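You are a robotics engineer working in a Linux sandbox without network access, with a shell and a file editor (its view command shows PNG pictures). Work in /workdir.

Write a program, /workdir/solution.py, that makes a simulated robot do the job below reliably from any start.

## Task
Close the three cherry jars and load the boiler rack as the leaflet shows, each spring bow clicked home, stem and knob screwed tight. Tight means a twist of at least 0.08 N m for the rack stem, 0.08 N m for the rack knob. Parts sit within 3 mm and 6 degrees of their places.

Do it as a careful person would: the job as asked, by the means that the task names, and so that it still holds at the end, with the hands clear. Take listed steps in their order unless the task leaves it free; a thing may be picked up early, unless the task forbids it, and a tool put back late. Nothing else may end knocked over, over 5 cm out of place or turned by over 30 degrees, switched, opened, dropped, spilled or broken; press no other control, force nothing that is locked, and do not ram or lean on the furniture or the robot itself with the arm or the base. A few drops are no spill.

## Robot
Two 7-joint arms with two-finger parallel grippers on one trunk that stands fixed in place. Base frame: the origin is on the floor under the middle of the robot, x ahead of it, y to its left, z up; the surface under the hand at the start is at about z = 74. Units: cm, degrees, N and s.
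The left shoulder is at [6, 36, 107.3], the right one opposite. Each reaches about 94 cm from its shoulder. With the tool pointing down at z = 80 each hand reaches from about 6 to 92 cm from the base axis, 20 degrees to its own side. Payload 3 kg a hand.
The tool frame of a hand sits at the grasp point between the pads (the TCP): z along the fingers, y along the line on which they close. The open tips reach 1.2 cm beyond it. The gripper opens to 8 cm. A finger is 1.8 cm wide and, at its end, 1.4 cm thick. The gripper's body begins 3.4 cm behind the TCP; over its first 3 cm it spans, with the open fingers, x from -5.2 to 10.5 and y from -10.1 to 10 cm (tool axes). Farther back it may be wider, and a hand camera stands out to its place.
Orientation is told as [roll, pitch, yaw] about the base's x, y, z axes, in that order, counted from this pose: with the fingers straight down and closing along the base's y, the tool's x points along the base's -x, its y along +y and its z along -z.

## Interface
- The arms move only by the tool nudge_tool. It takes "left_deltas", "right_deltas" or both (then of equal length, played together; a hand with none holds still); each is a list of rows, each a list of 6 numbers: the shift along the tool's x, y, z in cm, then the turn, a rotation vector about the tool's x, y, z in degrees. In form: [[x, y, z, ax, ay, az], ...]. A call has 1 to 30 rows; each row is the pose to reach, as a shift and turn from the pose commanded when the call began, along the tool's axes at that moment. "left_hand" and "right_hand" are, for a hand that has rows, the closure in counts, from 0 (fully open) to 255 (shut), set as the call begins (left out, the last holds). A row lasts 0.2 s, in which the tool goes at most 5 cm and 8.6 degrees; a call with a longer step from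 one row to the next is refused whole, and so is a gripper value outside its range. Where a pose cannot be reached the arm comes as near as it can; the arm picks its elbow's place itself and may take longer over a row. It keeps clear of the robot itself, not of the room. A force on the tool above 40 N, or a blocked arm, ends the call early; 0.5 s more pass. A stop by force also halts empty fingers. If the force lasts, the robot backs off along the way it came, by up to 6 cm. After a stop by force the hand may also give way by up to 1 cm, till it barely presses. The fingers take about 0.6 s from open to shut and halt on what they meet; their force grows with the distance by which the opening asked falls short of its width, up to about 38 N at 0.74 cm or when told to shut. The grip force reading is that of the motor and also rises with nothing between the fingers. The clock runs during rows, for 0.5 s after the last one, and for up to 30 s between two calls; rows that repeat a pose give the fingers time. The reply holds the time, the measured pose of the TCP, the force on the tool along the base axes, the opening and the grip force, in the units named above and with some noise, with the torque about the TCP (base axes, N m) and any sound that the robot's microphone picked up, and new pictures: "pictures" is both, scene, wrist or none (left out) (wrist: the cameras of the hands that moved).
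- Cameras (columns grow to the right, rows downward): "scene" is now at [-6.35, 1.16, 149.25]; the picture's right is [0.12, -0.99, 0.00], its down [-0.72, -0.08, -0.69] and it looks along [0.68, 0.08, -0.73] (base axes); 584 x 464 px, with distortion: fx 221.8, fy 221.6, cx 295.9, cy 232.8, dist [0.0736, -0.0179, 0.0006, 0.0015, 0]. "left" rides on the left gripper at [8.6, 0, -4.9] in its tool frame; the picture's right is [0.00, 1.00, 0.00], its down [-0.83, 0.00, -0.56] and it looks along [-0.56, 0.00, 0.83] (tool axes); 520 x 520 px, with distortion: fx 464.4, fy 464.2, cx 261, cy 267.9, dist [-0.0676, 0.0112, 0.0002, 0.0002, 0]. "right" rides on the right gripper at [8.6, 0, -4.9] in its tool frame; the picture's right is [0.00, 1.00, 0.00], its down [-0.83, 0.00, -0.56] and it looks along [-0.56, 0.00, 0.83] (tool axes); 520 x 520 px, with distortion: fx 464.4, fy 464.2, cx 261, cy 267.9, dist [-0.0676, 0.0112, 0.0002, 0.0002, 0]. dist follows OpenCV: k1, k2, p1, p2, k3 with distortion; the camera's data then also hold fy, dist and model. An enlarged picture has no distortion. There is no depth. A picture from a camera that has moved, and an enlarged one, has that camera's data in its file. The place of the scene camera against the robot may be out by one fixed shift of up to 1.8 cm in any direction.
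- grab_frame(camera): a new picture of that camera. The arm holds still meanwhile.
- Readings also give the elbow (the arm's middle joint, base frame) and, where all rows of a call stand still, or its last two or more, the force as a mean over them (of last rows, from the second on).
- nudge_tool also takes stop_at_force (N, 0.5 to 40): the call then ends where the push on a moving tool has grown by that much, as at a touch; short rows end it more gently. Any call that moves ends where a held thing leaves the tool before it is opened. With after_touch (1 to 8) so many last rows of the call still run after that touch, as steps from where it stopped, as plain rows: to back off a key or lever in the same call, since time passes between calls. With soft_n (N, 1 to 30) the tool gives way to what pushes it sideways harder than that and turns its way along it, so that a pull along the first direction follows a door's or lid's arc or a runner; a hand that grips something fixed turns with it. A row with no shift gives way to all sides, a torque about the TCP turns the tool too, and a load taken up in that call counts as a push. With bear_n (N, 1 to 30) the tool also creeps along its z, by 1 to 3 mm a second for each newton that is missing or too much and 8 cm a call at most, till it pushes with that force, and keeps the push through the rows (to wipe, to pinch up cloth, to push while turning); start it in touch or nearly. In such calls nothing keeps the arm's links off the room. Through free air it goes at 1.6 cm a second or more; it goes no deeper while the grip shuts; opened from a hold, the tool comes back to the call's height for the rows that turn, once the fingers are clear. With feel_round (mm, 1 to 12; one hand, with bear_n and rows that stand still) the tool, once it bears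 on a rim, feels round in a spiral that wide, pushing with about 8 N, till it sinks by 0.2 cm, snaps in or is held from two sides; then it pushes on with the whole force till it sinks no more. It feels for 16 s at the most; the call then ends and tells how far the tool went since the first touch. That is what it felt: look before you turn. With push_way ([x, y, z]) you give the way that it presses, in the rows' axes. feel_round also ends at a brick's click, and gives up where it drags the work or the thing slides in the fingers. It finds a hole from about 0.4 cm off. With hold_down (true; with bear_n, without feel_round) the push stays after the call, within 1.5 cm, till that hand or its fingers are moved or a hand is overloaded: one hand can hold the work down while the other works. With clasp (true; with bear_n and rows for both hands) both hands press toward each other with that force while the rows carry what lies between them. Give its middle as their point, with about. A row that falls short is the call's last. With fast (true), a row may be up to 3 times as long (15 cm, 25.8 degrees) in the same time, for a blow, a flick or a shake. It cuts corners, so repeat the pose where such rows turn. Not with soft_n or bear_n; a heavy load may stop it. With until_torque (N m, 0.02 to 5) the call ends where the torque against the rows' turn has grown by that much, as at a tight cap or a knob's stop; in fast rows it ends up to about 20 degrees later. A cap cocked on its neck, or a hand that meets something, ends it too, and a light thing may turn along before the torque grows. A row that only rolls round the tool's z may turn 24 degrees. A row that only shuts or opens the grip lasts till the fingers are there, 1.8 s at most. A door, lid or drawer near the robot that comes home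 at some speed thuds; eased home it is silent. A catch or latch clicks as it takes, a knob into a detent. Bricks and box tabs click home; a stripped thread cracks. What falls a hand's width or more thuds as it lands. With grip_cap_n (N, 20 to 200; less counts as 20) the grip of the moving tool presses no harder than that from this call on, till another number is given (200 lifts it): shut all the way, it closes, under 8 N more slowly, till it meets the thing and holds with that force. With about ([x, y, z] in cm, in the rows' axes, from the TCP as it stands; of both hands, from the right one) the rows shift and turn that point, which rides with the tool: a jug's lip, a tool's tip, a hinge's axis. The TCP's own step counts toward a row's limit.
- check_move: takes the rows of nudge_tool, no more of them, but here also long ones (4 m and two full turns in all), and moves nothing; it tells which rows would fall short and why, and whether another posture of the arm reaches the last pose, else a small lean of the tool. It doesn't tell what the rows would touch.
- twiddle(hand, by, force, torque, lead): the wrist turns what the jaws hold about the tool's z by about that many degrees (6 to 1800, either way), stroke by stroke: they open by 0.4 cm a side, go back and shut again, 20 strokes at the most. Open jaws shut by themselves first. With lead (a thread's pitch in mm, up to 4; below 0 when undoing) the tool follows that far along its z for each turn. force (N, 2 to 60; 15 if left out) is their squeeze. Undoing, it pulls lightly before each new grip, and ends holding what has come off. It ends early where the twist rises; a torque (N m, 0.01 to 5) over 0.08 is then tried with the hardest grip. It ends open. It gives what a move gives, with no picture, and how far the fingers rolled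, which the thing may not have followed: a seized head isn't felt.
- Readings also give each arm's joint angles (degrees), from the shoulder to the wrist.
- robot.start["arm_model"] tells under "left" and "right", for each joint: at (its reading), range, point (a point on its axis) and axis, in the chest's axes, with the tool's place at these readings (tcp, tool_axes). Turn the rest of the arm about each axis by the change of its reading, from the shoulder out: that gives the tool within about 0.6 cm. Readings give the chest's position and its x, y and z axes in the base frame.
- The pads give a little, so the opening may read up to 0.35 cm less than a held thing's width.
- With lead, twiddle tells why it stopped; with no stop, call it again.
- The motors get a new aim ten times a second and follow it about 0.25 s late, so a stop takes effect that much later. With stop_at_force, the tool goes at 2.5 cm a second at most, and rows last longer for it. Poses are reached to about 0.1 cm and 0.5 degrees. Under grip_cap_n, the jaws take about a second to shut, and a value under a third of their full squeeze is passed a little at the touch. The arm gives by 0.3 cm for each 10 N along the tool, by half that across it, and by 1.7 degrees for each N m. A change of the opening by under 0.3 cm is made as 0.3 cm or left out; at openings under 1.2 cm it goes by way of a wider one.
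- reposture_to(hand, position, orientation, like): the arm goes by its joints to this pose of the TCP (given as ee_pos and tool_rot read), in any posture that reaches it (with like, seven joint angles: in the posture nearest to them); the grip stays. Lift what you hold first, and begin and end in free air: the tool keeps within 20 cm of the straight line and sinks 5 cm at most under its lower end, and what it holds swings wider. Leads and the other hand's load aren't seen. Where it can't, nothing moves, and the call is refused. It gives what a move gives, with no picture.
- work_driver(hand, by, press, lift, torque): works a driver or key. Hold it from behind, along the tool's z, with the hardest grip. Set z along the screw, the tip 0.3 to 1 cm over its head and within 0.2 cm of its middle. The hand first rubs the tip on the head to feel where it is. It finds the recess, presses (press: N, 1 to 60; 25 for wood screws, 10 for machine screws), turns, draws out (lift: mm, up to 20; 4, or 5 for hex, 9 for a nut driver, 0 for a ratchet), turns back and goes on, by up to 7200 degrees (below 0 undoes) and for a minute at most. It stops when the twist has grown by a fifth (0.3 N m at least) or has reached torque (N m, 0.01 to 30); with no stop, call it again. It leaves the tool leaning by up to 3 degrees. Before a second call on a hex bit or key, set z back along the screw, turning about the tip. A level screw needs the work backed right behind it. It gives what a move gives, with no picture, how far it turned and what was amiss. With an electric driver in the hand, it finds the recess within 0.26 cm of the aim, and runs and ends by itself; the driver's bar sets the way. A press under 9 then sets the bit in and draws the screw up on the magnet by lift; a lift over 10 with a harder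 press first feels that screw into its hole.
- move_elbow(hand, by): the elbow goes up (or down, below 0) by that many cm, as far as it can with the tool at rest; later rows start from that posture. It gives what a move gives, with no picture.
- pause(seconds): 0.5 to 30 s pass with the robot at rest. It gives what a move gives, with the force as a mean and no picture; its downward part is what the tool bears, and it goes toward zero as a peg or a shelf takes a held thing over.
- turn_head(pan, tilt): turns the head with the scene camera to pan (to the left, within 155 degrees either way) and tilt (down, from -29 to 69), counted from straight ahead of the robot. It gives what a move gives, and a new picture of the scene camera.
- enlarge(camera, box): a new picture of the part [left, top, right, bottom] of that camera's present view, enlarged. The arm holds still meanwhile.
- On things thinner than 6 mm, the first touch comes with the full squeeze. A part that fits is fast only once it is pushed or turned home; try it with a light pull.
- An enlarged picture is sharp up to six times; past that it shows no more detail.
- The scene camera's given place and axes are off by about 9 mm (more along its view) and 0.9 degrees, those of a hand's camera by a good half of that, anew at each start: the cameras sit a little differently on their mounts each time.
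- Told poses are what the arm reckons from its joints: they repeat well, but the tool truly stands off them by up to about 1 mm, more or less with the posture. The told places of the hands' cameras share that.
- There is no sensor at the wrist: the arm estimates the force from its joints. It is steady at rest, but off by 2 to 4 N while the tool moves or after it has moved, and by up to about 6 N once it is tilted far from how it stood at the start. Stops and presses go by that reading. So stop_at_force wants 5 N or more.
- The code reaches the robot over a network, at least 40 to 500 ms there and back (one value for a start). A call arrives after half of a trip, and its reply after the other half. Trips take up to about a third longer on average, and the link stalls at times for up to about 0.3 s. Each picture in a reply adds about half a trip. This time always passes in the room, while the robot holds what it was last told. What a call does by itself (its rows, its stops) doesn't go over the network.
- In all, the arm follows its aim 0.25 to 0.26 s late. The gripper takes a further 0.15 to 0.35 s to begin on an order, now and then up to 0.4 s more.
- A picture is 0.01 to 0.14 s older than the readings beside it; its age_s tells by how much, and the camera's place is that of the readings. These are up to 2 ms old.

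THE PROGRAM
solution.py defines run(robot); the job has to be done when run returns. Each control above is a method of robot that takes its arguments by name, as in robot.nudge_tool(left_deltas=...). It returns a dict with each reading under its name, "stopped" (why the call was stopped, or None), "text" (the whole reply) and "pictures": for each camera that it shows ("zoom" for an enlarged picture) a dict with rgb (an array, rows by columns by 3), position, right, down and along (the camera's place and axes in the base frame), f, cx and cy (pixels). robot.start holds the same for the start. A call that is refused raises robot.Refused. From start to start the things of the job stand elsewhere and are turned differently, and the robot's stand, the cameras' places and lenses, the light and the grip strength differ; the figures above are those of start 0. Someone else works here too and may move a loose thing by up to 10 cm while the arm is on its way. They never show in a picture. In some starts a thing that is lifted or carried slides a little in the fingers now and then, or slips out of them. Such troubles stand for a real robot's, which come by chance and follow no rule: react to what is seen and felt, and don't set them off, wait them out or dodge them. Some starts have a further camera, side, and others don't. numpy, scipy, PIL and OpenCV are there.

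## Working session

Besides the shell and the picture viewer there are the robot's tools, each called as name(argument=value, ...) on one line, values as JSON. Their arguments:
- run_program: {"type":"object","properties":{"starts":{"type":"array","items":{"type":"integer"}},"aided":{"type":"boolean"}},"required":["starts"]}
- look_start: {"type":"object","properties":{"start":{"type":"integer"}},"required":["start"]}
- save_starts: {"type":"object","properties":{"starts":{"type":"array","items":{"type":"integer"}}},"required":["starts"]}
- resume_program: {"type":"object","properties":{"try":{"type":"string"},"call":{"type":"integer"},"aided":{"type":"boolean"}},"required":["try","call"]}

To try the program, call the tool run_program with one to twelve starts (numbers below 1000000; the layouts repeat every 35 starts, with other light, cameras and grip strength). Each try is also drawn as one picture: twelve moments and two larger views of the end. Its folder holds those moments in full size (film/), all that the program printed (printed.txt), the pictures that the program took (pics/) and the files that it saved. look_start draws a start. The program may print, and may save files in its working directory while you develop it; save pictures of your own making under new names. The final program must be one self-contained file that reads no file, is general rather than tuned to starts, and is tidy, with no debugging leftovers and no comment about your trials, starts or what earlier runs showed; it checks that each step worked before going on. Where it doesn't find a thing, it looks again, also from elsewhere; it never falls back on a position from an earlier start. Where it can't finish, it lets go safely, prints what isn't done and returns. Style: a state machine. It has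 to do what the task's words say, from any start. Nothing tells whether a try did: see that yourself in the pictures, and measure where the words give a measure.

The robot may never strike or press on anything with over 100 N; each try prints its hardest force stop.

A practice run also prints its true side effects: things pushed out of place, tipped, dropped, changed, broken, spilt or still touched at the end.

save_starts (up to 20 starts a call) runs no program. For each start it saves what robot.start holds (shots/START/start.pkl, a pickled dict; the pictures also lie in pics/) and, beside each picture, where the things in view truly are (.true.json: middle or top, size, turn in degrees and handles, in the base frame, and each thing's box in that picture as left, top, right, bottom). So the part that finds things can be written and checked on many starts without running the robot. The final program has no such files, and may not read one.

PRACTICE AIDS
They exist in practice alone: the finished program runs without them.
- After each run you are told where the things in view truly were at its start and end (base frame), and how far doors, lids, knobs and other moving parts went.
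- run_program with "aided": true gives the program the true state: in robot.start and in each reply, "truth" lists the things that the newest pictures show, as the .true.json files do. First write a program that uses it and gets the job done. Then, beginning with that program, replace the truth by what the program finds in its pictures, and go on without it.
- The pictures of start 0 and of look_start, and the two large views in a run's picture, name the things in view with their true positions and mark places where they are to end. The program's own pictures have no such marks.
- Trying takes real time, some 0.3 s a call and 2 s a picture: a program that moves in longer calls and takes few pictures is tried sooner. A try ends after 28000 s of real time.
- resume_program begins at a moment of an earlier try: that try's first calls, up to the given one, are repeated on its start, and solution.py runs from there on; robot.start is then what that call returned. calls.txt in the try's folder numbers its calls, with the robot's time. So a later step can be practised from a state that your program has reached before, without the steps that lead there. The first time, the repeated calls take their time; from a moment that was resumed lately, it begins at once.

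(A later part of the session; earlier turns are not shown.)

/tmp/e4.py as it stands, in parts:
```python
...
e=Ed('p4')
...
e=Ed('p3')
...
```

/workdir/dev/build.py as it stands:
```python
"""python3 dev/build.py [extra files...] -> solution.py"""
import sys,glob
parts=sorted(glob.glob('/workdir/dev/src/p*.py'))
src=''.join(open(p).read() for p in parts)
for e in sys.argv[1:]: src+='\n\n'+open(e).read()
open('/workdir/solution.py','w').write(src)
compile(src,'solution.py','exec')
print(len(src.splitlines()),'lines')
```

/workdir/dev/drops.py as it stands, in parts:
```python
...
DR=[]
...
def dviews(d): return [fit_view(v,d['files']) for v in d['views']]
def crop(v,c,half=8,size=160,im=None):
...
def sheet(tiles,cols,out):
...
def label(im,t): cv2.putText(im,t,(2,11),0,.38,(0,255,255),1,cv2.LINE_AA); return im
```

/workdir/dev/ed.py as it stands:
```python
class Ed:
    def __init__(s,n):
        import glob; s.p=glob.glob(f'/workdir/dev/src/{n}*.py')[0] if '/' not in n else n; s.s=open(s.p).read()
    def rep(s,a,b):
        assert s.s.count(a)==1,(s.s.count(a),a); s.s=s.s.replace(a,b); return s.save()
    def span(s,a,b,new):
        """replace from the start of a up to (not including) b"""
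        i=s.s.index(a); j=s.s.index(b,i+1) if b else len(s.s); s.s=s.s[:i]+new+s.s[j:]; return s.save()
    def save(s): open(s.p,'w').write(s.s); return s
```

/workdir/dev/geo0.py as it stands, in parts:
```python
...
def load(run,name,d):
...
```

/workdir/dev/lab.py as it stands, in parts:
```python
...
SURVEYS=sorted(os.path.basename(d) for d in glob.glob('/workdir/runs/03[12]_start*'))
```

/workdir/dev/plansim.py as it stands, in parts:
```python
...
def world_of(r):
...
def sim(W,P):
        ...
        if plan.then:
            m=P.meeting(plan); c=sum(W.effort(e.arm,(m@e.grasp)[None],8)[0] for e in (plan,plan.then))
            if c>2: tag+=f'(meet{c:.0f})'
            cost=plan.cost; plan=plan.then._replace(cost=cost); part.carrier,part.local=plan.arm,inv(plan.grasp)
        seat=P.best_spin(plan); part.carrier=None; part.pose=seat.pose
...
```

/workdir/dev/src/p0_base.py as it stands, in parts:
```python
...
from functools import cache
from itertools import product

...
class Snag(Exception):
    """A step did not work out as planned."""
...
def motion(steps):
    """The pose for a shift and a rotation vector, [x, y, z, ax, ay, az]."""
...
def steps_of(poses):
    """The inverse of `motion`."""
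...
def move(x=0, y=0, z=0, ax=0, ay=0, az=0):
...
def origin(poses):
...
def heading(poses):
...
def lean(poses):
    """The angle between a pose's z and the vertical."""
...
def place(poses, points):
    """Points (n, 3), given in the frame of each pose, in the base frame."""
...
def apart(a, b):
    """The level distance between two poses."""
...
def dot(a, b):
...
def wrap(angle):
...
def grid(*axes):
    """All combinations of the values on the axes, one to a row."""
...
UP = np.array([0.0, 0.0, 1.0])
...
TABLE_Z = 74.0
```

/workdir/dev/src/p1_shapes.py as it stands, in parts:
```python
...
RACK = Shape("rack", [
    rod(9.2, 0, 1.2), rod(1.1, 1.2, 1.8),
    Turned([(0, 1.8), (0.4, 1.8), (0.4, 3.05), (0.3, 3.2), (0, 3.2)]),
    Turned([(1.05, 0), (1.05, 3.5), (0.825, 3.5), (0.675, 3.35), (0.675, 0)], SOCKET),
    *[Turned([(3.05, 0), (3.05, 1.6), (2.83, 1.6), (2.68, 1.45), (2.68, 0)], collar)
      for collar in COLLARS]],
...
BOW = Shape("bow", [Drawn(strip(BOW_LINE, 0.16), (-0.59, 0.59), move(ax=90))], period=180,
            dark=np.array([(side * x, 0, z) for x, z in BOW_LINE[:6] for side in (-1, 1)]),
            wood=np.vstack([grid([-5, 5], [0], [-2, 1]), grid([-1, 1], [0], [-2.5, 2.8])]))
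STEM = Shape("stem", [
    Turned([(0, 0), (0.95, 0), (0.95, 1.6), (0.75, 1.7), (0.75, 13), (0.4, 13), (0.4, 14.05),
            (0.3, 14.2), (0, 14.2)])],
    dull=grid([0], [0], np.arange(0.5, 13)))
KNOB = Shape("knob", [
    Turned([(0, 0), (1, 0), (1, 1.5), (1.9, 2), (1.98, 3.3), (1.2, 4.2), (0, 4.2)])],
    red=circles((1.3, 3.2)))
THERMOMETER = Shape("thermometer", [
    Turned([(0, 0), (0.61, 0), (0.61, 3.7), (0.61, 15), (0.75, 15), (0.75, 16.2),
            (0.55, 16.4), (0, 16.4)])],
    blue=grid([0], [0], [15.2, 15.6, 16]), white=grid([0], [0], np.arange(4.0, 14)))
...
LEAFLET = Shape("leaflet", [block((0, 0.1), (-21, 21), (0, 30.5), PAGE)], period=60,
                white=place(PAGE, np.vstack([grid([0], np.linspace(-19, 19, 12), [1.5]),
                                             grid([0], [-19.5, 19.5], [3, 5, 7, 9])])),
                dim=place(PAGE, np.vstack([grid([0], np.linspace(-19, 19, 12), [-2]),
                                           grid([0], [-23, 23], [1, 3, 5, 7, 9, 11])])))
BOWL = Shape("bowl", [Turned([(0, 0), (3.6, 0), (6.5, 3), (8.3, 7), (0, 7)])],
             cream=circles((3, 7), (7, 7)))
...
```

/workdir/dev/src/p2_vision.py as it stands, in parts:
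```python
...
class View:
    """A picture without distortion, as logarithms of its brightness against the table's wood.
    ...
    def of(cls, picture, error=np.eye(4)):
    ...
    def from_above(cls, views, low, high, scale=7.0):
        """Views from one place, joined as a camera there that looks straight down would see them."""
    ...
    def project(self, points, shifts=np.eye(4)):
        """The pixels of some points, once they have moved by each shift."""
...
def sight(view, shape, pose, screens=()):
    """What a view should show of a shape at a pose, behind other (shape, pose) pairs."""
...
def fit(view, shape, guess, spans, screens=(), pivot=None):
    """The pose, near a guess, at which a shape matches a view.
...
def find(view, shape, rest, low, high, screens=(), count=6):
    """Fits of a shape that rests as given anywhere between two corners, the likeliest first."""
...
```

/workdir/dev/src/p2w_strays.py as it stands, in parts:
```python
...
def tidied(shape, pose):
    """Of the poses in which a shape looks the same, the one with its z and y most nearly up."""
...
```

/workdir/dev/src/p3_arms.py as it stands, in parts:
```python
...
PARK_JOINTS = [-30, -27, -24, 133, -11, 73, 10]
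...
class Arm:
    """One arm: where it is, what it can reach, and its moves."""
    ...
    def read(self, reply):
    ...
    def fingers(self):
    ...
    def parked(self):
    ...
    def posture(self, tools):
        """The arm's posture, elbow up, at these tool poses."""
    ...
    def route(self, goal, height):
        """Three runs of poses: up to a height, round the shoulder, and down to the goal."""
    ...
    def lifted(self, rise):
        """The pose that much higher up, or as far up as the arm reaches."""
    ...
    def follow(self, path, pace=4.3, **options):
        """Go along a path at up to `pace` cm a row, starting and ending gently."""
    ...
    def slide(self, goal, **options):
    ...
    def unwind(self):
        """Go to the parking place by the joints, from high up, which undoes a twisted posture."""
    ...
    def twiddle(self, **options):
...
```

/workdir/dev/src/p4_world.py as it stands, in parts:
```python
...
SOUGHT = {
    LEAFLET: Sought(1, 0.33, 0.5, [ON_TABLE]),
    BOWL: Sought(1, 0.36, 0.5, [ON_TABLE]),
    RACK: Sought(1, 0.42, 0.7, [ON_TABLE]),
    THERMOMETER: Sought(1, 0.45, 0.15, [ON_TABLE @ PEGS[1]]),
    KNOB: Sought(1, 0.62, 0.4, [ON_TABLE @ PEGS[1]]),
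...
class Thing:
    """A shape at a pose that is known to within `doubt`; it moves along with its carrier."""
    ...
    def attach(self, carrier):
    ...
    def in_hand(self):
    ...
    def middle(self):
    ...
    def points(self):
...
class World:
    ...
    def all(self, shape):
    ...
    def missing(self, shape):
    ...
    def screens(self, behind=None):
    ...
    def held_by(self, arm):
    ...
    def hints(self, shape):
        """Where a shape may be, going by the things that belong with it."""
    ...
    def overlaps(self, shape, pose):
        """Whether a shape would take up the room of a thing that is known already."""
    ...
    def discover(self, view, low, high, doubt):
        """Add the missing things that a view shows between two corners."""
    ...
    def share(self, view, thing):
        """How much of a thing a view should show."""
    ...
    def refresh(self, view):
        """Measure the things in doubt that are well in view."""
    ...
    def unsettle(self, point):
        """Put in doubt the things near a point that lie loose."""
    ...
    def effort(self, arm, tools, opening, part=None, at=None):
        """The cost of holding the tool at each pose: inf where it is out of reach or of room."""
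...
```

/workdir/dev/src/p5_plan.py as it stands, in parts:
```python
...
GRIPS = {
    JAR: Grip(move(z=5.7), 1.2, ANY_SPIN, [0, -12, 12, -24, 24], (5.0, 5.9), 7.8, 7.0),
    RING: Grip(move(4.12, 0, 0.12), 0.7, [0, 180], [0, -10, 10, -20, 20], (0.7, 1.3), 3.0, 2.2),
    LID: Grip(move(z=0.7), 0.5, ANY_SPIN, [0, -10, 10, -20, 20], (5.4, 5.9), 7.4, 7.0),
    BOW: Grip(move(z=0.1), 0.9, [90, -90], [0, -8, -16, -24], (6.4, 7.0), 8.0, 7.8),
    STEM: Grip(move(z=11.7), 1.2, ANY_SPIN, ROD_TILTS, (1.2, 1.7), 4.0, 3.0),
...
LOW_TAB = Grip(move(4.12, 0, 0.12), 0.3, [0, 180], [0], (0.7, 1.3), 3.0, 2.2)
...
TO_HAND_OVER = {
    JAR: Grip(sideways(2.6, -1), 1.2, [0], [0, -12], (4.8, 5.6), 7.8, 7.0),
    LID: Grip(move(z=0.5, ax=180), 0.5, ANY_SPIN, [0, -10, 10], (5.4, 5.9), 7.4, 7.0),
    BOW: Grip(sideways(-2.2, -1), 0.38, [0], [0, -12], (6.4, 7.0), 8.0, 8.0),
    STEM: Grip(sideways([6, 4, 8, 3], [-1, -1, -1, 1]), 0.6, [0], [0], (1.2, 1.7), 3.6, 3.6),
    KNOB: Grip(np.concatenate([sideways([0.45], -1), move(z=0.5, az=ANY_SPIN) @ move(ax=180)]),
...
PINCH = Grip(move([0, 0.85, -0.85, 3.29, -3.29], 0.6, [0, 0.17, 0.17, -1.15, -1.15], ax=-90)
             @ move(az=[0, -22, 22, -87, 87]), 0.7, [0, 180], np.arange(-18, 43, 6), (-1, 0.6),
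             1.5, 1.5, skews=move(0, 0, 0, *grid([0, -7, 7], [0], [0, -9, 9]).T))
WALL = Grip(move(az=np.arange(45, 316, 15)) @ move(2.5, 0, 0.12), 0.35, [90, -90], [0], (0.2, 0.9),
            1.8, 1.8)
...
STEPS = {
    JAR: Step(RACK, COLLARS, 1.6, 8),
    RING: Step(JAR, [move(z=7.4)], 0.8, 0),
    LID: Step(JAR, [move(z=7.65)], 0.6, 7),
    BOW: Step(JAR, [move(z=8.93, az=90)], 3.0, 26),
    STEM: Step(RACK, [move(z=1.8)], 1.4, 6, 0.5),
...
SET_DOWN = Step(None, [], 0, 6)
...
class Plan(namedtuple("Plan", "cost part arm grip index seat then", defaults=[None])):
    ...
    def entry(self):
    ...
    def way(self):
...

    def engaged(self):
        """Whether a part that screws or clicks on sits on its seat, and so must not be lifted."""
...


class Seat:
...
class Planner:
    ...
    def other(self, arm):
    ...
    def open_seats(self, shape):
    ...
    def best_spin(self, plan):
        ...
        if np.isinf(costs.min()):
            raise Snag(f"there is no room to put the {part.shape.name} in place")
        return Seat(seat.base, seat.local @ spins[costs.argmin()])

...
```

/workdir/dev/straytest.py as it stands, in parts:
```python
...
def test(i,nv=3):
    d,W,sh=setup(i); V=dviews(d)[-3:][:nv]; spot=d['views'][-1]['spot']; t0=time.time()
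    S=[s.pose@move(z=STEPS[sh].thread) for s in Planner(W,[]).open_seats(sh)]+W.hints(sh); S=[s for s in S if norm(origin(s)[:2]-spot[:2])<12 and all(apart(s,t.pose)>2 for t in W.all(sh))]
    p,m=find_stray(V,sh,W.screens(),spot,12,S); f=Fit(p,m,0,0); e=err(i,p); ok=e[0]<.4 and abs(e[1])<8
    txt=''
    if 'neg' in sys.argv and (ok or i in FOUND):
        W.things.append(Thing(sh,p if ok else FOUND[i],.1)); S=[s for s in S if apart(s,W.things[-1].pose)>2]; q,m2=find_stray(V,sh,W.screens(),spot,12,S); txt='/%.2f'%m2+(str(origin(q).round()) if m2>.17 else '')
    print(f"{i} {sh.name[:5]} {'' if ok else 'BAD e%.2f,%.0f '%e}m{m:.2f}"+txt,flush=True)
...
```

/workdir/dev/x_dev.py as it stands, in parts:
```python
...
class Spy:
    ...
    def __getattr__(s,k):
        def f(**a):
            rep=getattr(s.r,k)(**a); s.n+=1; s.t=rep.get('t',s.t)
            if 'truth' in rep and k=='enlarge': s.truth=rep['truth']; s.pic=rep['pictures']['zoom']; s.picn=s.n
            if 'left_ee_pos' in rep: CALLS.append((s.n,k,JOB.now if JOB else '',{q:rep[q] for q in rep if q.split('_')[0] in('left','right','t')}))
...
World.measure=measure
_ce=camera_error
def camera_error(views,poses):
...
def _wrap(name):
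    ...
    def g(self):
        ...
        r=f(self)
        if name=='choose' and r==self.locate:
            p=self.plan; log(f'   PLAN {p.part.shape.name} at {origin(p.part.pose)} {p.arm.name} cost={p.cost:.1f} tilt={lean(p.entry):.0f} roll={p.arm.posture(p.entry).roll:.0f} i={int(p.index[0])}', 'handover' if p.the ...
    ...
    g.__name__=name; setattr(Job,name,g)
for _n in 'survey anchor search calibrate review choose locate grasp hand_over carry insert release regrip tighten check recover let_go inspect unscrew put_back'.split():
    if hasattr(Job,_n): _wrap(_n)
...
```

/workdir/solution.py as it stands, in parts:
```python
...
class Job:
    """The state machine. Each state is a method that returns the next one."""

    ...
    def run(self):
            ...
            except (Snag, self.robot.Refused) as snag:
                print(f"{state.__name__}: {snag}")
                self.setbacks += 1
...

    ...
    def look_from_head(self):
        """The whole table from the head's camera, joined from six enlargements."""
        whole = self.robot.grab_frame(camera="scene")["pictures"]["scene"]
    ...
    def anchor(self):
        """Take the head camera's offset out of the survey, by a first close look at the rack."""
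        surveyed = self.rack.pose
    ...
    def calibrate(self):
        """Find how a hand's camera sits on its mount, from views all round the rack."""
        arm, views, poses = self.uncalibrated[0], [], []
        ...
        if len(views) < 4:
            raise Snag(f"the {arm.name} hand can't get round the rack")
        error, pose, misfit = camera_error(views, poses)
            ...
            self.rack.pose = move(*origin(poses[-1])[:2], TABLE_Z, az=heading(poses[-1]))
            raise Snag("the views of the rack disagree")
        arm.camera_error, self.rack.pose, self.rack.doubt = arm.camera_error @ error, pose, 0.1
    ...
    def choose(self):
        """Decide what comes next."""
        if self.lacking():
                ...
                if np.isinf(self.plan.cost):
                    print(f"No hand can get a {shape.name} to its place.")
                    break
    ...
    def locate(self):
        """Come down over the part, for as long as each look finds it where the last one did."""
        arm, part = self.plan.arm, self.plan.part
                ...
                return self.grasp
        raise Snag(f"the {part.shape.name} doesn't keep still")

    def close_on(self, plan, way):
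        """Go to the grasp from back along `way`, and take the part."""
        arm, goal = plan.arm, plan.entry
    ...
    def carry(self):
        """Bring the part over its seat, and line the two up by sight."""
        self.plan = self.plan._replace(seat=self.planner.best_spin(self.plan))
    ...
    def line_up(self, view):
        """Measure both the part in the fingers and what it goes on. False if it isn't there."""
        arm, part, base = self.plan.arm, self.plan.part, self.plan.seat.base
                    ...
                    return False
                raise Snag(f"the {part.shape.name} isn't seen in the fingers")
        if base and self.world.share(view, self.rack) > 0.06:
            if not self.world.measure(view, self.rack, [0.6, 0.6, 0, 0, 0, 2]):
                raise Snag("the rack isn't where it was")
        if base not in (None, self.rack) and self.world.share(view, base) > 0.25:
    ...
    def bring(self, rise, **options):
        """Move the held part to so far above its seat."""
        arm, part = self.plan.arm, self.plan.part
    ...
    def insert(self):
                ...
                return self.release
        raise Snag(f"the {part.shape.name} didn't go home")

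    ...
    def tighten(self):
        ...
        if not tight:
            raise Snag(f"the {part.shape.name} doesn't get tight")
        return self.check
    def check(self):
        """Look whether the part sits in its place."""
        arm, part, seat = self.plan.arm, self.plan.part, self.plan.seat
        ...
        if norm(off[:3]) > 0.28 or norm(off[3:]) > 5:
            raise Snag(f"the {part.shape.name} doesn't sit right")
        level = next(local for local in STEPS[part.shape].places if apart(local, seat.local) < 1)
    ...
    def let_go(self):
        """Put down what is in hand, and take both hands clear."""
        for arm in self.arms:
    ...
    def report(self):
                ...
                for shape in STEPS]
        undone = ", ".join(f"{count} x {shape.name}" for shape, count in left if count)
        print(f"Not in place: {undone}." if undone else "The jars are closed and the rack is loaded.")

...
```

```bash
cd /workdir; cat > dev/src/p6_job.py <<'EOF'


# ------------------------------------------------------------------------------------------------
# The job
# ------------------------------------------------------------------------------------------------

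WORK_AREA = np.array([(24, -65), (112, 72)])
SEARCH_SPOTS = grid([40, 62, 84], [-42, -14, 14, 42])
# The last joint's roll and the tool's tilt, for views of one spot from three sides.
THREE_SIDES = ((0, 30), (-100, 0), (100, 0))
# The same with the distance, for the views that calibrate a hand's camera.
CALIBRATION_VIEWS = ((-120, 15, 28), (-70, 0, 17), (-25, 30, 26), (25, -10, 17), (70, 0, 27),
                     (120, 15, 18))
FAINT, CLEAR = 0.15, 0.3  # how well a stray part has to show
THREAD_PITCH, TIGHT = 1.25, 0.12  # mm and N m
MOST_SETBACKS, MOST_PLANS = 9, 14  # between one part in its place and the next


class Job:
    """The state machine. Each state is a method that returns the next one."""

    def __init__(self, robot):
        self.robot = robot
        self.arms = [Arm(robot, name) for name in ("left", "right")]
        self.world = World()
        self.planner = Planner(self.world, self.arms)
        self.uncalibrated = list(self.arms)
        self.finder = self.search  # the state that is next to look for what is missing
        self.last_seen = {}        # where that was, by shape
        self.clicked = set()       # the jars on which a bow has clicked
        self.plan = None
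        self.setbacks = self.plans = self.misses = 0

    def run(self):
        state = self.survey
        while state:
            try:
                state = state()
            except (Snag, self.robot.Refused) as snag:
                print(f"{state.__name__}: {snag}")
                self.setbacks += 1
                state = (self.recover if self.setbacks <= MOST_SETBACKS else
                         self.let_go if self.setbacks <= MOST_SETBACKS + 2 else None)
        self.report()

    # Helpers

    @property
    def rack(self):
        return self.world.all(RACK)[0]

    def lacking(self):
        shapes = (LEAFLET, RACK, *STEPS) if self.uncalibrated else (RACK, *STEPS)
        return [shape for shape in shapes if self.world.missing(shape)]

    def doubtful(self):
        return [thing for thing in self.world.things if thing.doubt > 0.2 and not thing.reviewed]

    def forget(self, thing):
        self.last_seen[thing.shape] = thing.middle()
        self.world.things.remove(thing)

    def lose(self, thing, finder):
        """Give up on where a thing is, and on trusting its neighbours to be where they were."""
        self.forget(thing)
        self.world.unsettle(thing.middle())
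        self.finder = finder

    def carrying(self):
        return self.plan and self.world.held_by(self.plan.arm)

    def step(self):
        return STEPS[self.plan.part.shape] if self.plan.seat.base else SET_DOWN

    def travel(self, arm, goal, alone=True):
        if alone:
            self.park(self.planner.other(arm))
        if norm(steps_of(inv(arm.aim) @ goal) * [1, 1, 0.2, 0.3, 0.3, 0.3]) < 2:
            arm.slide(goal)
        else:
            arm.raise_elbow()
            arm.follow(self.planner.path(arm, goal))

    def park(self, arm):
        if not arm.parked():
            self.travel(arm, arm.park, alone=False)
            if np.abs(arm.joints - PARK_JOINTS)[:5].max() > 60:
                arm.unwind()

    def look_at(self, target, distance, arms=None, **wishes):
        """An empty hand's view of a point, or None if no hand can get one."""
        arms = [arm for arm in arms or self.arms if not self.world.held_by(arm)]
        arm, tool = self.planner.viewpoint(arms, target, distance, **wishes)
        if arm is None:
            return None
        self.travel(arm, tool)
        if arm.width < 7.5:
            arm.grip(8)
        return arm.look()

    def look_round(self, target, distance):
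        """Views of a point from three sides, each taken as it is needed."""
        return filter(None, (self.look_at(target, distance, roll=roll, tilt=tilt)
                             for roll, tilt in THREE_SIDES))

    def look_from_head(self):
        """The whole table from the head's camera, joined from six enlargements."""
        whole = self.robot.grab_frame(camera="scene")["pictures"]["scene"]
        lens, tiles = View.of(whole), []
        for xs, zs in (((22, 66), (0, 10)), ((62, 118), (0, 18))):
            for ys in ((-68, -20), (-22, 26), (24, 72)):
                pixels = lens.project(grid(xs, ys, TABLE_Z + np.array(zs))).clip(0, lens.size)
                box = np.hstack([pixels.min(0), pixels.max(0)]).astype(int).tolist()
                tiles.append(View.of(self.robot.enlarge(camera="scene", box=box)["pictures"]["zoom"]))
        return View.from_above(tiles, WORK_AREA[0] - [4, 10], WORK_AREA[1] + [38, 13])

    def spots(self, shape):
        """Points all over the table, from where a missing thing is likeliest to be outward."""
        likely = [self.last_seen.get(shape), *map(origin, self.world.hints(shape))]
        spots = np.vstack([point[:2] for point in likely if point is not None][:1] + [SEARCH_SPOTS])
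        return np.insert(spots[norm(spots - spots[0], axis=1).argsort()], 2, TABLE_Z + 3, axis=1)

    def scan(self, shape, spot, distance, reach):
        """The likeliest pose of a stray part about a spot, and how well it shows."""
        views = list(self.look_round(spot, distance))
        if len(views) < 2:
            return None, 0
        seats = [seat.pose @ move(z=STEPS[shape].thread) for seat in self.planner.open_seats(shape)]
        homes = [pose for pose in self.world.hints(shape) if not self.world.overlaps(shape, pose)]
        places = ([pose for pose in poses if apart(pose, move(*spot)) < reach] for poses in (seats, homes))
        return find_stray(views, shape, self.world.screens(), spot, reach, *places)

    # States: finding things

    def survey(self):
        for arm in self.arms:
            if not arm.parked():
                arm.follow(np.concatenate(arm.route(arm.park, 110)))
        self.planner.table = self.look_from_head()
        self.world.discover(self.planner.table, *WORK_AREA, doubt=5)
        return self.search if self.world.missing(RACK) else self.anchor

    def anchor(self):
        """Take the head camera's offset out of the survey, by a first close look at the rack."""
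        surveyed = self.rack.pose
        view = self.look_at(self.rack.middle(), 42)
        if not view or not self.world.measure(view, self.rack, [6.5, 6.5, 1.5, 0, 0, 8]):
            self.forget(self.rack)
            return self.search
        shift = move(*origin(self.rack.pose - surveyed)[:2])
        self.planner.table.camera = shift @ self.planner.table.camera
        for thing in self.world.things:
            thing.pose, thing.doubt = shift @ thing.pose, 2.5
        self.rack.pose = move(*origin(shift @ surveyed), az=heading(self.rack.pose))
        return self.search if self.lacking() else self.choose

    def search(self):
        """Look over the table with the hands' cameras for things that rest as they usually do."""
        self.finder, spots = self.seek, self.spots(self.lacking()[0])
        for roll, tilt in THREE_SIDES:
            for spot in spots:
                view = self.look_at(spot, 38, roll=roll, tilt=tilt)
                if view:
                    self.world.discover(view, spot[:2] - 22, spot[:2] + 22, doubt=1.5)
                if not self.lacking():
                    return self.choose
            if not self.world.missing(RACK):
                return self.choose
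        return self.let_go

    def seek(self):
        """Look for a part that may lie anywhere and any way up."""
        shape = self.lacking()[0]
        spots, best = self.spots(shape), (FAINT, None)
        for spot in spots:
            pose, merit = self.scan(shape, spot, 42, 20)
            if merit > FAINT:
                pose, merit = self.scan(shape, place(pose, shape.centre)[0], 30, 6)
            if merit > FAINT:
                best = max(best, (merit - apart(pose, move(*spots[0])) / 500, pose), key=lambda find: find[0])
            if merit > CLEAR:
                break
        if best[1] is None:
            print(f"A {shape.name} can't be found.")
            return self.let_go
        self.world.things.append(Thing(shape, best[1], 0.1))
        if apart(best[1], self.rack.pose) < RACK.radius:
            self.world.things[-1].attach(self.rack)
        return self.choose

    def follow_rack(self):
        """Find the rack again, with all that stands in it, after it has been moved."""
        rack, last = self.rack, self.rack.pose
        for view in self.look_round(rack.middle(), 45):
            rack.pose = fit(view, RACK, last, [12, 12, 0, 0, 0, 30], self.world.screens(rack)).pose
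            if self.world.measure(view, rack, [1, 1, 0, 0, 0, 5]):
                self.world.unsettle(rack.middle())
                return self.choose
            rack.pose = last
        if not any(thing.carrier is rack for thing in self.world.things):
            self.forget(rack)
        raise Snag("the rack is lost from sight")

    def calibrate(self):
        """Find how a hand's camera sits on its mount, from views all round the rack."""
        arm, views, poses = self.uncalibrated[0], [], []
        for roll, tilt, distance in CALIBRATION_VIEWS:
            view = self.look_at(self.rack.middle(), distance, [arm], roll=roll * arm.side, tilt=tilt)
            if view:
                found = fit(view, RACK, self.rack.pose, [2, 2, 2, 2, 2, 4], self.world.screens(self.rack))
                if found.support < SOUGHT[RACK].support:
                    self.setbacks += 1
                    return self.follow_rack if self.setbacks <= MOST_SETBACKS else self.let_go
                views.append(view)
                poses.append(found.pose)
        if len(views) < 4:
            raise Snag(f"the {arm.name} hand can't get round the rack")
        error, pose, misfit = camera_error(views, poses)
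        if misfit > 0.12:
            self.rack.pose = move(*origin(poses[-1])[:2], TABLE_Z, az=heading(poses[-1]))
            raise Snag("the views of the rack disagree")
        arm.camera_error, self.rack.pose, self.rack.doubt = arm.camera_error @ error, pose, 0.1
        self.uncalibrated.remove(arm)
        return self.choose

    def review(self):
        """Take a close look at a thing whose place is in doubt, and at its neighbours."""
        thing = min(self.doubtful(), key=lambda thing: thing.middle()[1])
        target = np.append(thing.middle()[:2], min(thing.middle()[2], TABLE_Z + 6))
        for _, view in zip(range(2), self.looks_at(target, 32 + thing.shape.radius / 2)):
            self.world.refresh(view)
            if thing.doubt < 0.2:
                return self.choose
        thing.reviewed = True
        if thing is self.rack:
            return self.follow_rack
        if thing.shape not in (LEAFLET, BOWL):
            self.forget(thing)
        return self.choose

    def choose(self):
        """Decide what comes next."""
        if self.world.missing(RACK):
            return self.search
        if self.uncalibrated:
            return self.calibrate
        if self.doubtful():
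            return self.review
        if self.carrying():
            return self.hand_over if self.plan.then else self.carry
        if self.lacking():
            return self.finder
        self.finder, self.last_seen, self.plans = self.search, {}, self.plans + 1
        for shape in STEPS:
            parts = [part for part in self.world.all(shape) if not part.done]
            if parts and self.plans <= MOST_PLANS:
                self.plan = self.planner.plan([part for part in parts if part.carrier] or parts)
                if np.isfinite(self.plan.cost):
                    return self.regrip if self.plan.engaged() else self.locate
                print(f"No hand can get a {shape.name} to its place.")
                break
        return self.let_go

    # States: one part

    def locate(self):
        """Come down over the part, for as long as each look finds it where the last one did."""
        plan, arm, part = self.plan, self.plan.arm, self.plan.part
        sway = 8 if part.shape in (STEM, THERMOMETER) and lean(part.pose) < 30 else 0
        low = (part.points()[:, 2].max() + 2.5 - plan.entry[2, 3]) / plan.way[2]
        for rise in (low + 5, low, low, low):
            before = part.pose
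            self.travel(arm, move(*rise * plan.way) @ plan.entry)
            view = arm.look()
            if (self.world.share(view, part) > 0.25
                    and not self.world.measure(view, part, [1, 1, 0.1, sway, sway, 8])):
                self.lose(part, self.search)
                raise Snag(f"the {part.shape.name} isn't where it was")
            if apart(before, part.pose) > 0.8:
                self.world.unsettle(part.middle())
                return self.choose
            if rise == low and apart(before, part.pose) < 0.15:
                return self.grasp
        raise Snag(f"the {part.shape.name} doesn't keep still")

    def close_on(self, plan, way):
        """Go to the grasp from back along `way`, and take the part."""
        arm, part, goal = plan.arm, plan.part, plan.entry
        if abs(arm.width - plan.grip.opening) > 0.15:
            arm.grip(plan.grip.opening)
        arm.slide(move(*way * dot(origin(arm.aim - goal), way)) @ goal)
        arm.slide(goal, pace=0.5, stop_at_force=8)
        reached = norm(origin(arm.pose - goal)) < 0.35
        if reached:
            arm.grip(0)
        if not plan.holds():
            self.planner.failed.append(goal)
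            if not part.in_hand():
                self.lose(part, self.seek)
            raise Snag(f"the fingers {'missed' if reached else 'ran into something short of'} "
                       f"the {part.shape.name}")
        part.carrier, part.local, self.misses = arm, inv(plan.grasp), 0

    def grasp(self):
        self.close_on(self.plan, self.plan.way)
        self.plan.arm.slide(move(z=5) @ self.plan.arm.aim, pace=1)
        return self.hand_over if self.plan.then else self.carry

    def hand_over(self):
        """Pass the part, in free air, to the hand that can put it in place."""
        giving, giver, part = self.plan, self.plan.arm, self.plan.part
        pose, taking = self.planner.meeting(giving)
        self.travel(giver, pose @ giving.grasp)
        taking.arm.grip(taking.grip.opening)
        self.travel(taking.arm, taking.entry @ move(z=-16), alone=False)
        for back in (9, 4):
            taking.arm.slide(taking.entry @ move(z=-back))
            view = taking.arm.look()
            view.screens += giver.fingers()
            self.world.measure(view, part, [0.8, 0.4, 0.8, 3, 12, 3], giver.pose)
        self.close_on(taking, -taking.entry[:3, 2])
        self.plan = taking
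        giver.grip(giving.grip.release)
        giver.slide(giver.aim @ move(z=-10))
        return self.carry

    def carry(self):
        """Bring the part over its seat, and line the two up by sight."""
        self.plan = self.plan._replace(seat=self.planner.best_spin(self.plan))
        arm, part, seat = self.plan.arm, self.plan.part, self.plan.seat
        low = self.step().entry + 0.8
        high = max(low + 3, TABLE_Z + 13 - seat.pose[2, 3] if part.shape is STEM else 0)
        self.travel(arm, move(z=high) @ seat.pose @ inv(part.local))
        for _ in range(4):
            self.line_up(arm.look())
            settled = apart(part.pose, seat.pose) < 0.15 and (part.pose - seat.pose)[2, 3] < low + 1
            self.bring(part.pose[2, 3] - seat.pose[2, 3])
            if settled:
                break
            self.bring(low, pace=0.5, stop_at_force=8)
        return self.insert

    def line_up(self, view):
        """Measure both the part in the fingers and what it goes on."""
        arm, part, base = self.plan.arm, self.plan.part, self.plan.seat.base
        if not self.plan.holds():
            raise Snag(f"the {part.shape.name} has slipped out")
        spans = [0.8, 0.2, 0.5, 8, 12, 8] if self.plan.grip is PINCH else [0.5, 0.1, 0.5, 1.5, 6, 1.5]
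        seen = sight(view, part.shape, part.pose).share < 0.15 or any(
            self.world.measure(view, part, np.multiply(spans, scale), arm.pose) for scale in (1, 3))
        if not base:
            return
        if not seen:
            raise Snag(f"the {part.shape.name} isn't seen in the fingers")
        if (self.world.share(view, self.rack) > 0.06
                and not self.world.measure(view, self.rack, [0.6, 0.6, 0, 0, 0, 2])):
            self.rack.doubt, self.rack.reviewed = 1, False
            raise Snag("the rack isn't where it was")
        if base is not self.rack and self.world.share(view, base) > 0.25:
            self.world.measure(view, base, [0.2, 0.2, 0, 0, 0, 0])

    def bring(self, rise, **options):
        """Move the held part to so far above its seat."""
        arm, part = self.plan.arm, self.plan.part
        return arm.slide(move(z=rise) @ self.plan.seat.pose @ inv(part.local), **options)

    def insert(self):
        """Push the part home, as told by its height or, for a bow, by the click."""
        arm, part, seat, step = self.plan.arm, self.plan.part, self.plan.seat, self.step()
        for _ in range(2):
            depth = 0.2 + 0.03 * step.push if step.push else -0.03
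            self.bring(-depth, pace=0.25, stop_at_force=max(step.push, 6))
            if "snap" in arm.reply.get("heard", ""):
                self.clicked.add(seat.base)
            low = (part.pose - seat.pose)[2, 3] < step.thread + 0.28
            if not seat.base or (seat.base in self.clicked if part.shape is BOW else low):
                return self.release
        raise Snag(f"the {part.shape.name} didn't go home")

    def release(self):
        arm, part, seat = self.plan.arm, self.plan.part, self.plan.seat
        part.attach(seat.base)
        if self.step().thread and lean(arm.pose) < 2 and apart(arm.pose, part.pose) < 0.2:
            return self.tighten
        arm.grip(self.plan.grip.release)
        arm.slide(move(z=part.points()[:, 2].max() + 2.5 - arm.aim[2, 3]) @ arm.aim, pace=1)
        if not seat.base:
            self.lose(part, self.seek)
            return self.choose
        return self.regrip if self.step().thread else self.check

    def regrip(self):
        """Take a part that sits on its seat straight from above, to screw or push it home."""
        arm, part, grip, seat = self.plan.arm, self.plan.part, self.plan.grip, self.plan.seat
        if self.step().thread:
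            part.pose = move(z=(part.pose - seat.pose)[2, 3]) @ seat.pose
        tools = part.pose @ grip.poses[:, 0]
        costs = self.world.effort(arm, tools, grip.opening, part, part.pose)
        costs += np.abs(arm.posture(tools).roll - arm.roll + arm.mid_roll) / 150
        self.plan = self.plan._replace(index=(costs.argmin(), 0))
        self.travel(arm, move(z=6) @ self.plan.entry)
        self.close_on(self.plan, UP)
        if self.step().thread:
            return self.release
        turn = 180 * (abs(wrap(heading(part.pose) - heading(seat.pose))) > 90)
        self.plan = self.plan._replace(seat=Seat(seat.base, seat.local @ move(az=turn)))
        return self.insert

    def tighten(self):
        arm, part = self.plan.arm, self.plan.part
        tight = any("torque" in arm.twiddle(by=720, lead=THREAD_PITCH, torque=TIGHT) for _ in range(6))
        arm.grip(self.plan.grip.opening)
        part.pose = self.plan.seat.pose
        arm.slide(move(z=5) @ arm.aim, pace=1)
        if not tight:
            self.lose(part, self.seek)
            raise Snag(f"the {part.shape.name} doesn't get tight")
        return self.check

    def check(self):
        """Look whether the part sits in its place."""
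        arm, part, seat = self.plan.arm, self.plan.part, self.plan.seat
        arm.slide(move(z=4) @ arm.aim)
        view = arm.look()
        part.pose = seat.pose
        self.world.measure(view, self.rack, [0.4, 0.4, 0, 0, 0, 2])
        seen = self.world.measure(view, part, [0.5, 0.5, 0.5, 5, 5, 8])
        off = steps_of(inv(seat.pose) @ part.pose)
        if not seen or norm(off[:3]) > 0.28 or norm(off[3:]) > 5:
            self.lose(part, self.seek)
            raise Snag(f"the {part.shape.name} doesn't sit right")
        level = next(local for local in STEPS[part.shape].places if apart(local, seat.local) < 1)
        part.local = level @ move(*(inv(level) @ part.local)[:2, 3])
        part.done, self.setbacks, self.plans = True, 0, 0
        return self.choose

    # States: when something goes wrong, and at the end

    def recover(self):
        """Draw back. A part in hand gets a second try, and then goes down on the table."""
        for arm in self.arms:
            if not arm.parked() and not self.world.held_by(arm):
                arm.grip(min(arm.width + 1.5, 8))
                arm.slide(arm.aim @ move(z=-7) if lean(arm.aim) > 35 else arm.lifted(7), pace=1)
        if self.carrying():
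            plan = self.plan
            plan.arm.slide(plan.arm.lifted(5), pace=1)
            self.misses += 1
            if not plan.holds():
                self.lose(plan.part, self.seek)
            elif self.misses == 2:
                self.world.unsettle(plan.part.middle())
                self.plan = self.planner.aside(plan)
                return self.carry
        return self.choose

    def let_go(self):
        """Put down what is in hand, and take both hands clear."""
        if self.carrying() and self.plan.holds():
            self.plan = self.planner.aside(self.plan)
            self.travel(self.plan.arm, move(z=4) @ self.plan.seat.pose @ inv(self.plan.part.local))
            self.insert()
            self.release()
        for arm in self.arms:
            self.park(arm)
        return None

    def report(self):
        left = [(shape, SOUGHT[shape].count - sum(part.done for part in self.world.all(shape)))
                for shape in STEPS]
        undone = ", ".join(f"{count} x {shape.name}" for shape, count in left if count)
        print(f"Not in place: {undone}." if undone else "The jars are closed and the rack is loaded.")


def run(robot):
    Job(robot).run()
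EOF
cat > /tmp/e2.py <<'EOF'
import sys; sys.path.insert(0,'/workdir/dev')
from ed import Ed
Ed('p5').rep('''    def engaged(self):''','''    def holds(self):
        return self.grip.widths[0] < self.arm.width < self.grip.widths[1] and not self.arm.emptied

    def engaged(self):''')
Ed('p6').rep('''        for _, view in zip(range(2), self.looks_at(target, 32 + thing.shape.radius / 2)):
            self.world.refresh(view)
            if thing.doubt < 0.2:
                return self.choose
''','''        for wishes in ({}, {"roll": -100, "tilt": 0}, {"roll": 100, "tilt": 0}):
            view = self.look_at(target, 32 + thing.shape.radius / 2, **wishes)
            if view:
                self.world.refresh(view)
            if thing.doubt < 0.2:
                return self.choose
''')
Ed('/workdir/dev/x_dev.py').rep("'survey anchor search calibrate","'survey anchor search seek follow_rack calibrate").rep('''_ce=camera_error''','''_fs=find_stray
def find_stray(views,shape,known,spot,reach,seats,homes):
    t=time.process_time(); p,m=_fs(views,shape,known,spot,reach,seats,homes)
    FITS.append(dict(stray=shape.name,views=[dict(n=v.n,camera=v.camera,fingers=[q for _,q in v.screens]) for v in views],known=[(s.name,q) for s,q in known],spot=spot,reach=reach,seats=seats,homes=homes,pose=p,merit=m,truth=SPY.truth))
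    log(f'   [{SPY.picn}] STRAY {shape.name} spot={spot[:2].round()} r={reach} m={m:.2f} at={origin(p)} up={p[2,2]:.2f} {truth_off(shape,p)} ({time.process_time()-t:.0f}s)'); return p,m
_ce=camera_error''').rep("if name=='choose' and r==self.locate:","if name=='choose' and r in(self.locate,self.regrip):")
EOF
python3 /tmp/e2.py; python3 dev/build.py dev/x_dev.py
```

```text
2130 lines
```

```bash
cd /workdir; cat > /tmp/e3.py <<'EOF'
import sys; sys.path.insert(0,'/workdir/dev')
from ed import Ed
Ed('p0').rep("from itertools import product","from itertools import chain, product")
Ed('p6').rep('''FAINT, CLEAR =''','''MOVED = 10.0  # the doubt about a thing that someone has moved
FAINT, CLEAR =''').rep('''                self.world.unsettle(rack.middle())
                return self.choose
''','''                rack.doubt = 1
                self.world.unsettle(rack.middle())
                return self.choose
''').rep('''                    self.setbacks += 1
                    return self.follow_rack if self.setbacks <= MOST_SETBACKS else self.let_go
''','''                    self.miss_rack()
''').rep('''            return self.follow_rack
        if thing.shape not in''','''            self.miss_rack()
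        if thing.shape not in''').rep('''            self.rack.doubt, self.rack.reviewed = 1, False
            raise Snag("the rack isn't where it was")
''','''            self.miss_rack()
''').rep('''    def carrying(self):''','''    def miss_rack(self):
        self.rack.doubt = MOVED
        raise Snag("the rack isn't where it was")

    def carrying(self):''').rep('''        if self.uncalibrated:
            return self.calibrate
''','''        if self.rack.doubt == MOVED:
            return self.follow_rack
        if self.uncalibrated:
            return self.calibrate
''').span('''        """Look whether the part sits in its place."""''','''    # States: when something''','''        """Look whether the part sits in its place; if it doesn't seem to, from other sides too."""
        arm, part, seat = self.plan.arm, self.plan.part, self.plan.seat
        arm.slide(move(z=4) @ arm.aim)
        part.pose = seat.pose
        for view in chain([arm.look()], self.look_round(part.middle(), 26)):
            self.world.measure(view, self.rack, [0.4, 0.4, 0, 0, 0, 2])
            seen = self.world.measure(view, part, [0.5, 0.5, 0.5, 5, 5, 8])
            off, part.pose = steps_of(inv(seat.pose) @ part.pose), seat.pose
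            if seen and norm(off[:3]) < 0.28 and norm(off[3:]) < 5:
                level = next(local for local in STEPS[part.shape].places if apart(local, seat.local) < 1)
                part.local = level @ move(*(inv(level) @ seat.local @ motion(off))[:2, 3])
                part.done, self.setbacks, self.plans = True, 0, 0
                return self.choose
        self.lose(part, self.seek)
        raise Snag(f"the {part.shape.name} doesn't sit right")

''').rep("plan.arm.slide(plan.arm.lifted(5), pace=1)","plan.arm.slide(plan.arm.lifted(0 if plan.then else 5), pace=1)")
Ed('/workdir/dev/plansim.py').rep('''            m=P.meeting(plan); c=sum(W.effort(e.arm,(m@e.grasp)[None],8)[0] for e in (plan,plan.then))''','''            try: m,tk=P.meeting(plan)
            except Snag: out.append('!!MEET '+sh.name); part.carrier=None; part.done=True; part.pose=move(0,0,0); continue
            c=sum(W.effort(e.arm,(m@e.grasp)[None],8)[0] for e in (plan,tk))''').rep("plan=plan.then._replace(cost=cost)","plan=tk._replace(cost=cost)")
Ed('/workdir/dev/straytest.py').rep('''S=[s.pose@move(z=STEPS[sh].thread) for s in Planner(W,[]).open_seats(sh)]+W.hints(sh); S=[s for s in S if norm(origin(s)[:2]-spot[:2])<12 and all(apart(s,t.pose)>2 for t in W.all(sh))]''',
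'''ok_=lambda S:[s for s in S if norm(origin(s)[:2]-spot[:2])<12 and all(apart(s,t.pose)>2 for t in W.all(sh))]; S=ok_([s.pose@move(z=STEPS[sh].thread) for s in Planner(W,[]).open_seats(sh)]); H=ok_(W.hints(sh))''').rep("spot,12,S); f=","spot,12,S,H); f=").rep("S=[s for s in S if apart(s,W.things[-1].pose)>2]; q,m2=find_stray(V,sh,W.screens(),spot,12,S)","q,m2=find_stray(V,sh,W.screens(),spot,12,ok_(S),ok_(H))")
EOF
python3 /tmp/e3.py; export OMP_NUM_THREADS=1; (python3 dev/plansim.py 0 0 1 > /tmp/o1 2>&1 & python3 dev/plansim.py 1 0 1 > /tmp/o2 2>&1; wait); cat /tmp/o1 /tmp/o2 | tail -30 | cut -c1-200
```

```text
35  [bL]6  (56s)
37  [bR]10/36 [bR]5 rR8/10  (50s)
39  rL4 rL5 rR8/20  (41s)
41  rL4  (41s)
43  rL4 rR5/10 bR4  (37s)
45  [bR]11/42 jL4/24  (45s)
47  rL4 rR5/10 rR5/10 [bR]8/12  (34s)
49  rL4  (44s)
51  [bR]9/10  (49s)
53  [bR]8/12/10 rR5/10 rR5/10  (35s)
36  [bR]6/7 [bR]8/6  (57s)
38  [bR]7/6 [bL]8  (63s)
40  [bR]8/7 [bR]8/7  (56s)
42  [bR]9/14 [bL]9/18  (42s)
44  [bR]6 tL4/30  (38s)
46  [bR]8 rR5/10 rR6/10 tL4/30  (41s)
48  [bR]6/10  (36s)
50  [bL]5 rL5/10  (47s)
52  [bR]7/12 rR5/10 bR4  (54s)
54  rL4/10 rR5/10 [bR]6  (50s)
```

```bash
cd /workdir; ls /tmp/found.pkl && cp /tmp/found.pkl dev/found.pkl; cat > dev/strayplan.py <<'EOF'
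"""plans for the strays of runs/034"""
exec(open('/workdir/dev/straytest.py').read().split("if __name__")[0])
exec(open('/workdir/dev/plansim.py').read().split("if __name__")[0].split('\n',1)[1])
def name(grip): return 'G' if grip in GRIPS.values() else 'H' if grip in TO_HAND_OVER.values() else 'low' if grip is LOW_TAB else 'wall' if grip is WALL else 'pinch'
def one(i):
    d,W,sh=setup(i); r=[s for s in SURVEYS if int(s.split('start')[1])%35==int(os.path.basename(os.path.dirname(os.path.dirname(next(iter(d['files'].values()))))).split('start')[1])%35][0]
    _,P=world_of(r); P.world=W; part=Thing(sh,tidied(sh,FOUND[i]),.1); W.things.append(part); out=[]; t0=time.time()
    if not P.open_seats(sh): 
        if sh is KNOB: W.things.append(Thing(STEM,W.all(RACK)[0].pose@move(z=1.8),.1))
        else: return 'no seat'
    at=origin(part.pose).round(1); up=part.pose[2,2]
    for k in range(3):
        plan=P.plan([part])
        out.append(f'{name(plan.grip)}{plan.arm.name[0]}{plan.cost:.0f}'+('E' if np.isfinite(plan.cost) and plan.engaged() else ''))
        if np.isinf(plan.cost): break
        if plan.then:
            part.carrier,part.local=plan.arm,inv(plan.grasp)
            try: m,tk=P.meeting(plan); out.append('meet%.1f'%sum(W.effort(e.arm,(m@e.grasp)[None],8)[0] for e in (plan,tk)))
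            except Snag: out.append('NOMEET')
            break
        if plan.seat.base: break
        part.pose=plan.seat.pose
    return f'{sh.name[:5]} z{at[2]-74:.1f} up{up:.1f} '+' '.join(out)
if __name__=='__main__':
    for i in sorted(FOUND)[int(sys.argv[1])::2] if len(sys.argv)<3 else map(int,sys.argv[2:]): print(i,one(i),flush=True)
EOF
export OMP_NUM_THREADS=1; (python3 dev/strayplan.py 0 > /tmp/o1 2>&1 & python3 dev/strayplan.py 1 > /tmp/o2 2>&1; wait); cat /tmp/o1 /tmp/o2 | grep -v Warn | sort -k2,2 -s | cut -c1-150 | paste -sd';'
```

```text
/tmp/found.pkl
6 bow z1.5 up-0.1 pinchr8 Hr0 meet0.0;16 bow z0.6 up0.0 Hr1 meet0.1;18 bow z0.6 up-0.0 pinchl7 Hl1 meet0.1;26 bow z1.3 up-0.0 Hr3 meet0.0;36 bow z0.7 up-0.0 Hr0 meet0.0;44 bow z0.7 up-0.0 Hr1 meet0.0;46 bow z10.4 up1.0 Gl1E;54 bow z0.5 up0.0 pinchl6 Hl0 meet0.1;5 bow z10.3 up1.0 Gl1E;7 bow z0.6 up-0.0 pinchr30 Hr0 meet0.0;17 bow z10.3 up1.0 Gr1E;27 bow z0.6 up0.0 pinchr7 Hr1 meet0.0;37 bow z0.7 up0.0 Hr3 meet0.0;45 bow z1.1 up-0.3 pinchl11 Hr0 meet0.0;53 bow z1.8 up-0.0 pinchl35 Hl0 meet0.1;22 jar z2.3 up0.1 Hrinf;31 jar z1.3 up1.0 Gl1;49 jar z2.5 up0.0 Hl2 meet0.1;20 knob z4.9 up-0.6 Hrinf;9 knob z4.2 up-1.0 Hrinf;29 knob z1.7 up0.1 Hrinf;39 knob z2.7 up0.9 Gl3;47 knob z2.6 up0.8 Gl1;55 knob z15.6 up1.0 Gr1E;2 lid z1.6 up0.8 Gr3;4 lid z1.0 up0.9 Gr5;14 lid z0.7 up1.0 Gr14;24 lid z1.2 up-1.0 Hl4 meetinf;34 lid z1.2 up-1.0 Hr1 meetinf;42 lid z9.5 up-0.9 Hl2 meetinf;52 lid z2.4 up-1.0 Hr5 meetinf;3 lid z1.6 up-1.0 Hr3 meetinf;13 lid z2.3 up0.6 Gr4;15 lid z9.7 up-1.0 Hr0 meetinf;25 lid z9.0 up1.0 Gl1;35 lid z1.8 up-1.0 Hrinf;41 lid z0.0 up1.0 Gl2;43 lid z1.2 up-1.0 Hr5 meetinf;51 lid z1.7 up-1.0 Hr2 meetinf;0 ring z0.0 up1.0 wallr12 lowr7;12 ring z3.1 up0.9 Glinf;32 ring z2.2 up0.9 Gl22;50 ring z0.0 up1.0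 wallr12 lowr7;1 ring z8.6 up1.0 Gr2;11 ring z8.7 up1.0 Gl4;23 ring z3.1 up0.7 walll18 lowl8;33 ring z8.6 up1.0 Gl2;8 stem z2.4 up1.0 Gl1E;28 stem z2.8 up0.2 Hrinf;38 stem z1.2 up1.0 Gl1;19 stem z1.1 up-0.0 Gr14;10 therm z1.2 up1.0 Gl1;30 therm z0.6 up0.0 Hl1 meet0.0;40 therm z1.8 up-0.0 Hrinf;48 therm z0.6 up0.0 Hrinf;56 therm z2.0 up1.0 Gl2;21 therm z0.7 up-0.0 Hl1 meet0.1
```

```bash
cd /workdir; cat > /tmp/v1.py <<'EOF'
exec(open('/workdir/dev/drops.py').read())
F=pickle.load(open('/workdir/dev/found.pkl','rb')); T=[]
for i in (22,20,9,29,28,19,40,48,12,35,32,14):
    d=DR[i]; V=dviews(d)[-3:]; c=d['truth']['centre']
    for v in V[:2]: T.append(label(crop(v,c,11,200),f"{i} {np.round(c).astype(int)}"))
sheet(T,6,'/tmp/a.png')
EOF
python3 /tmp/v1.py
```

```text
(no output)
```

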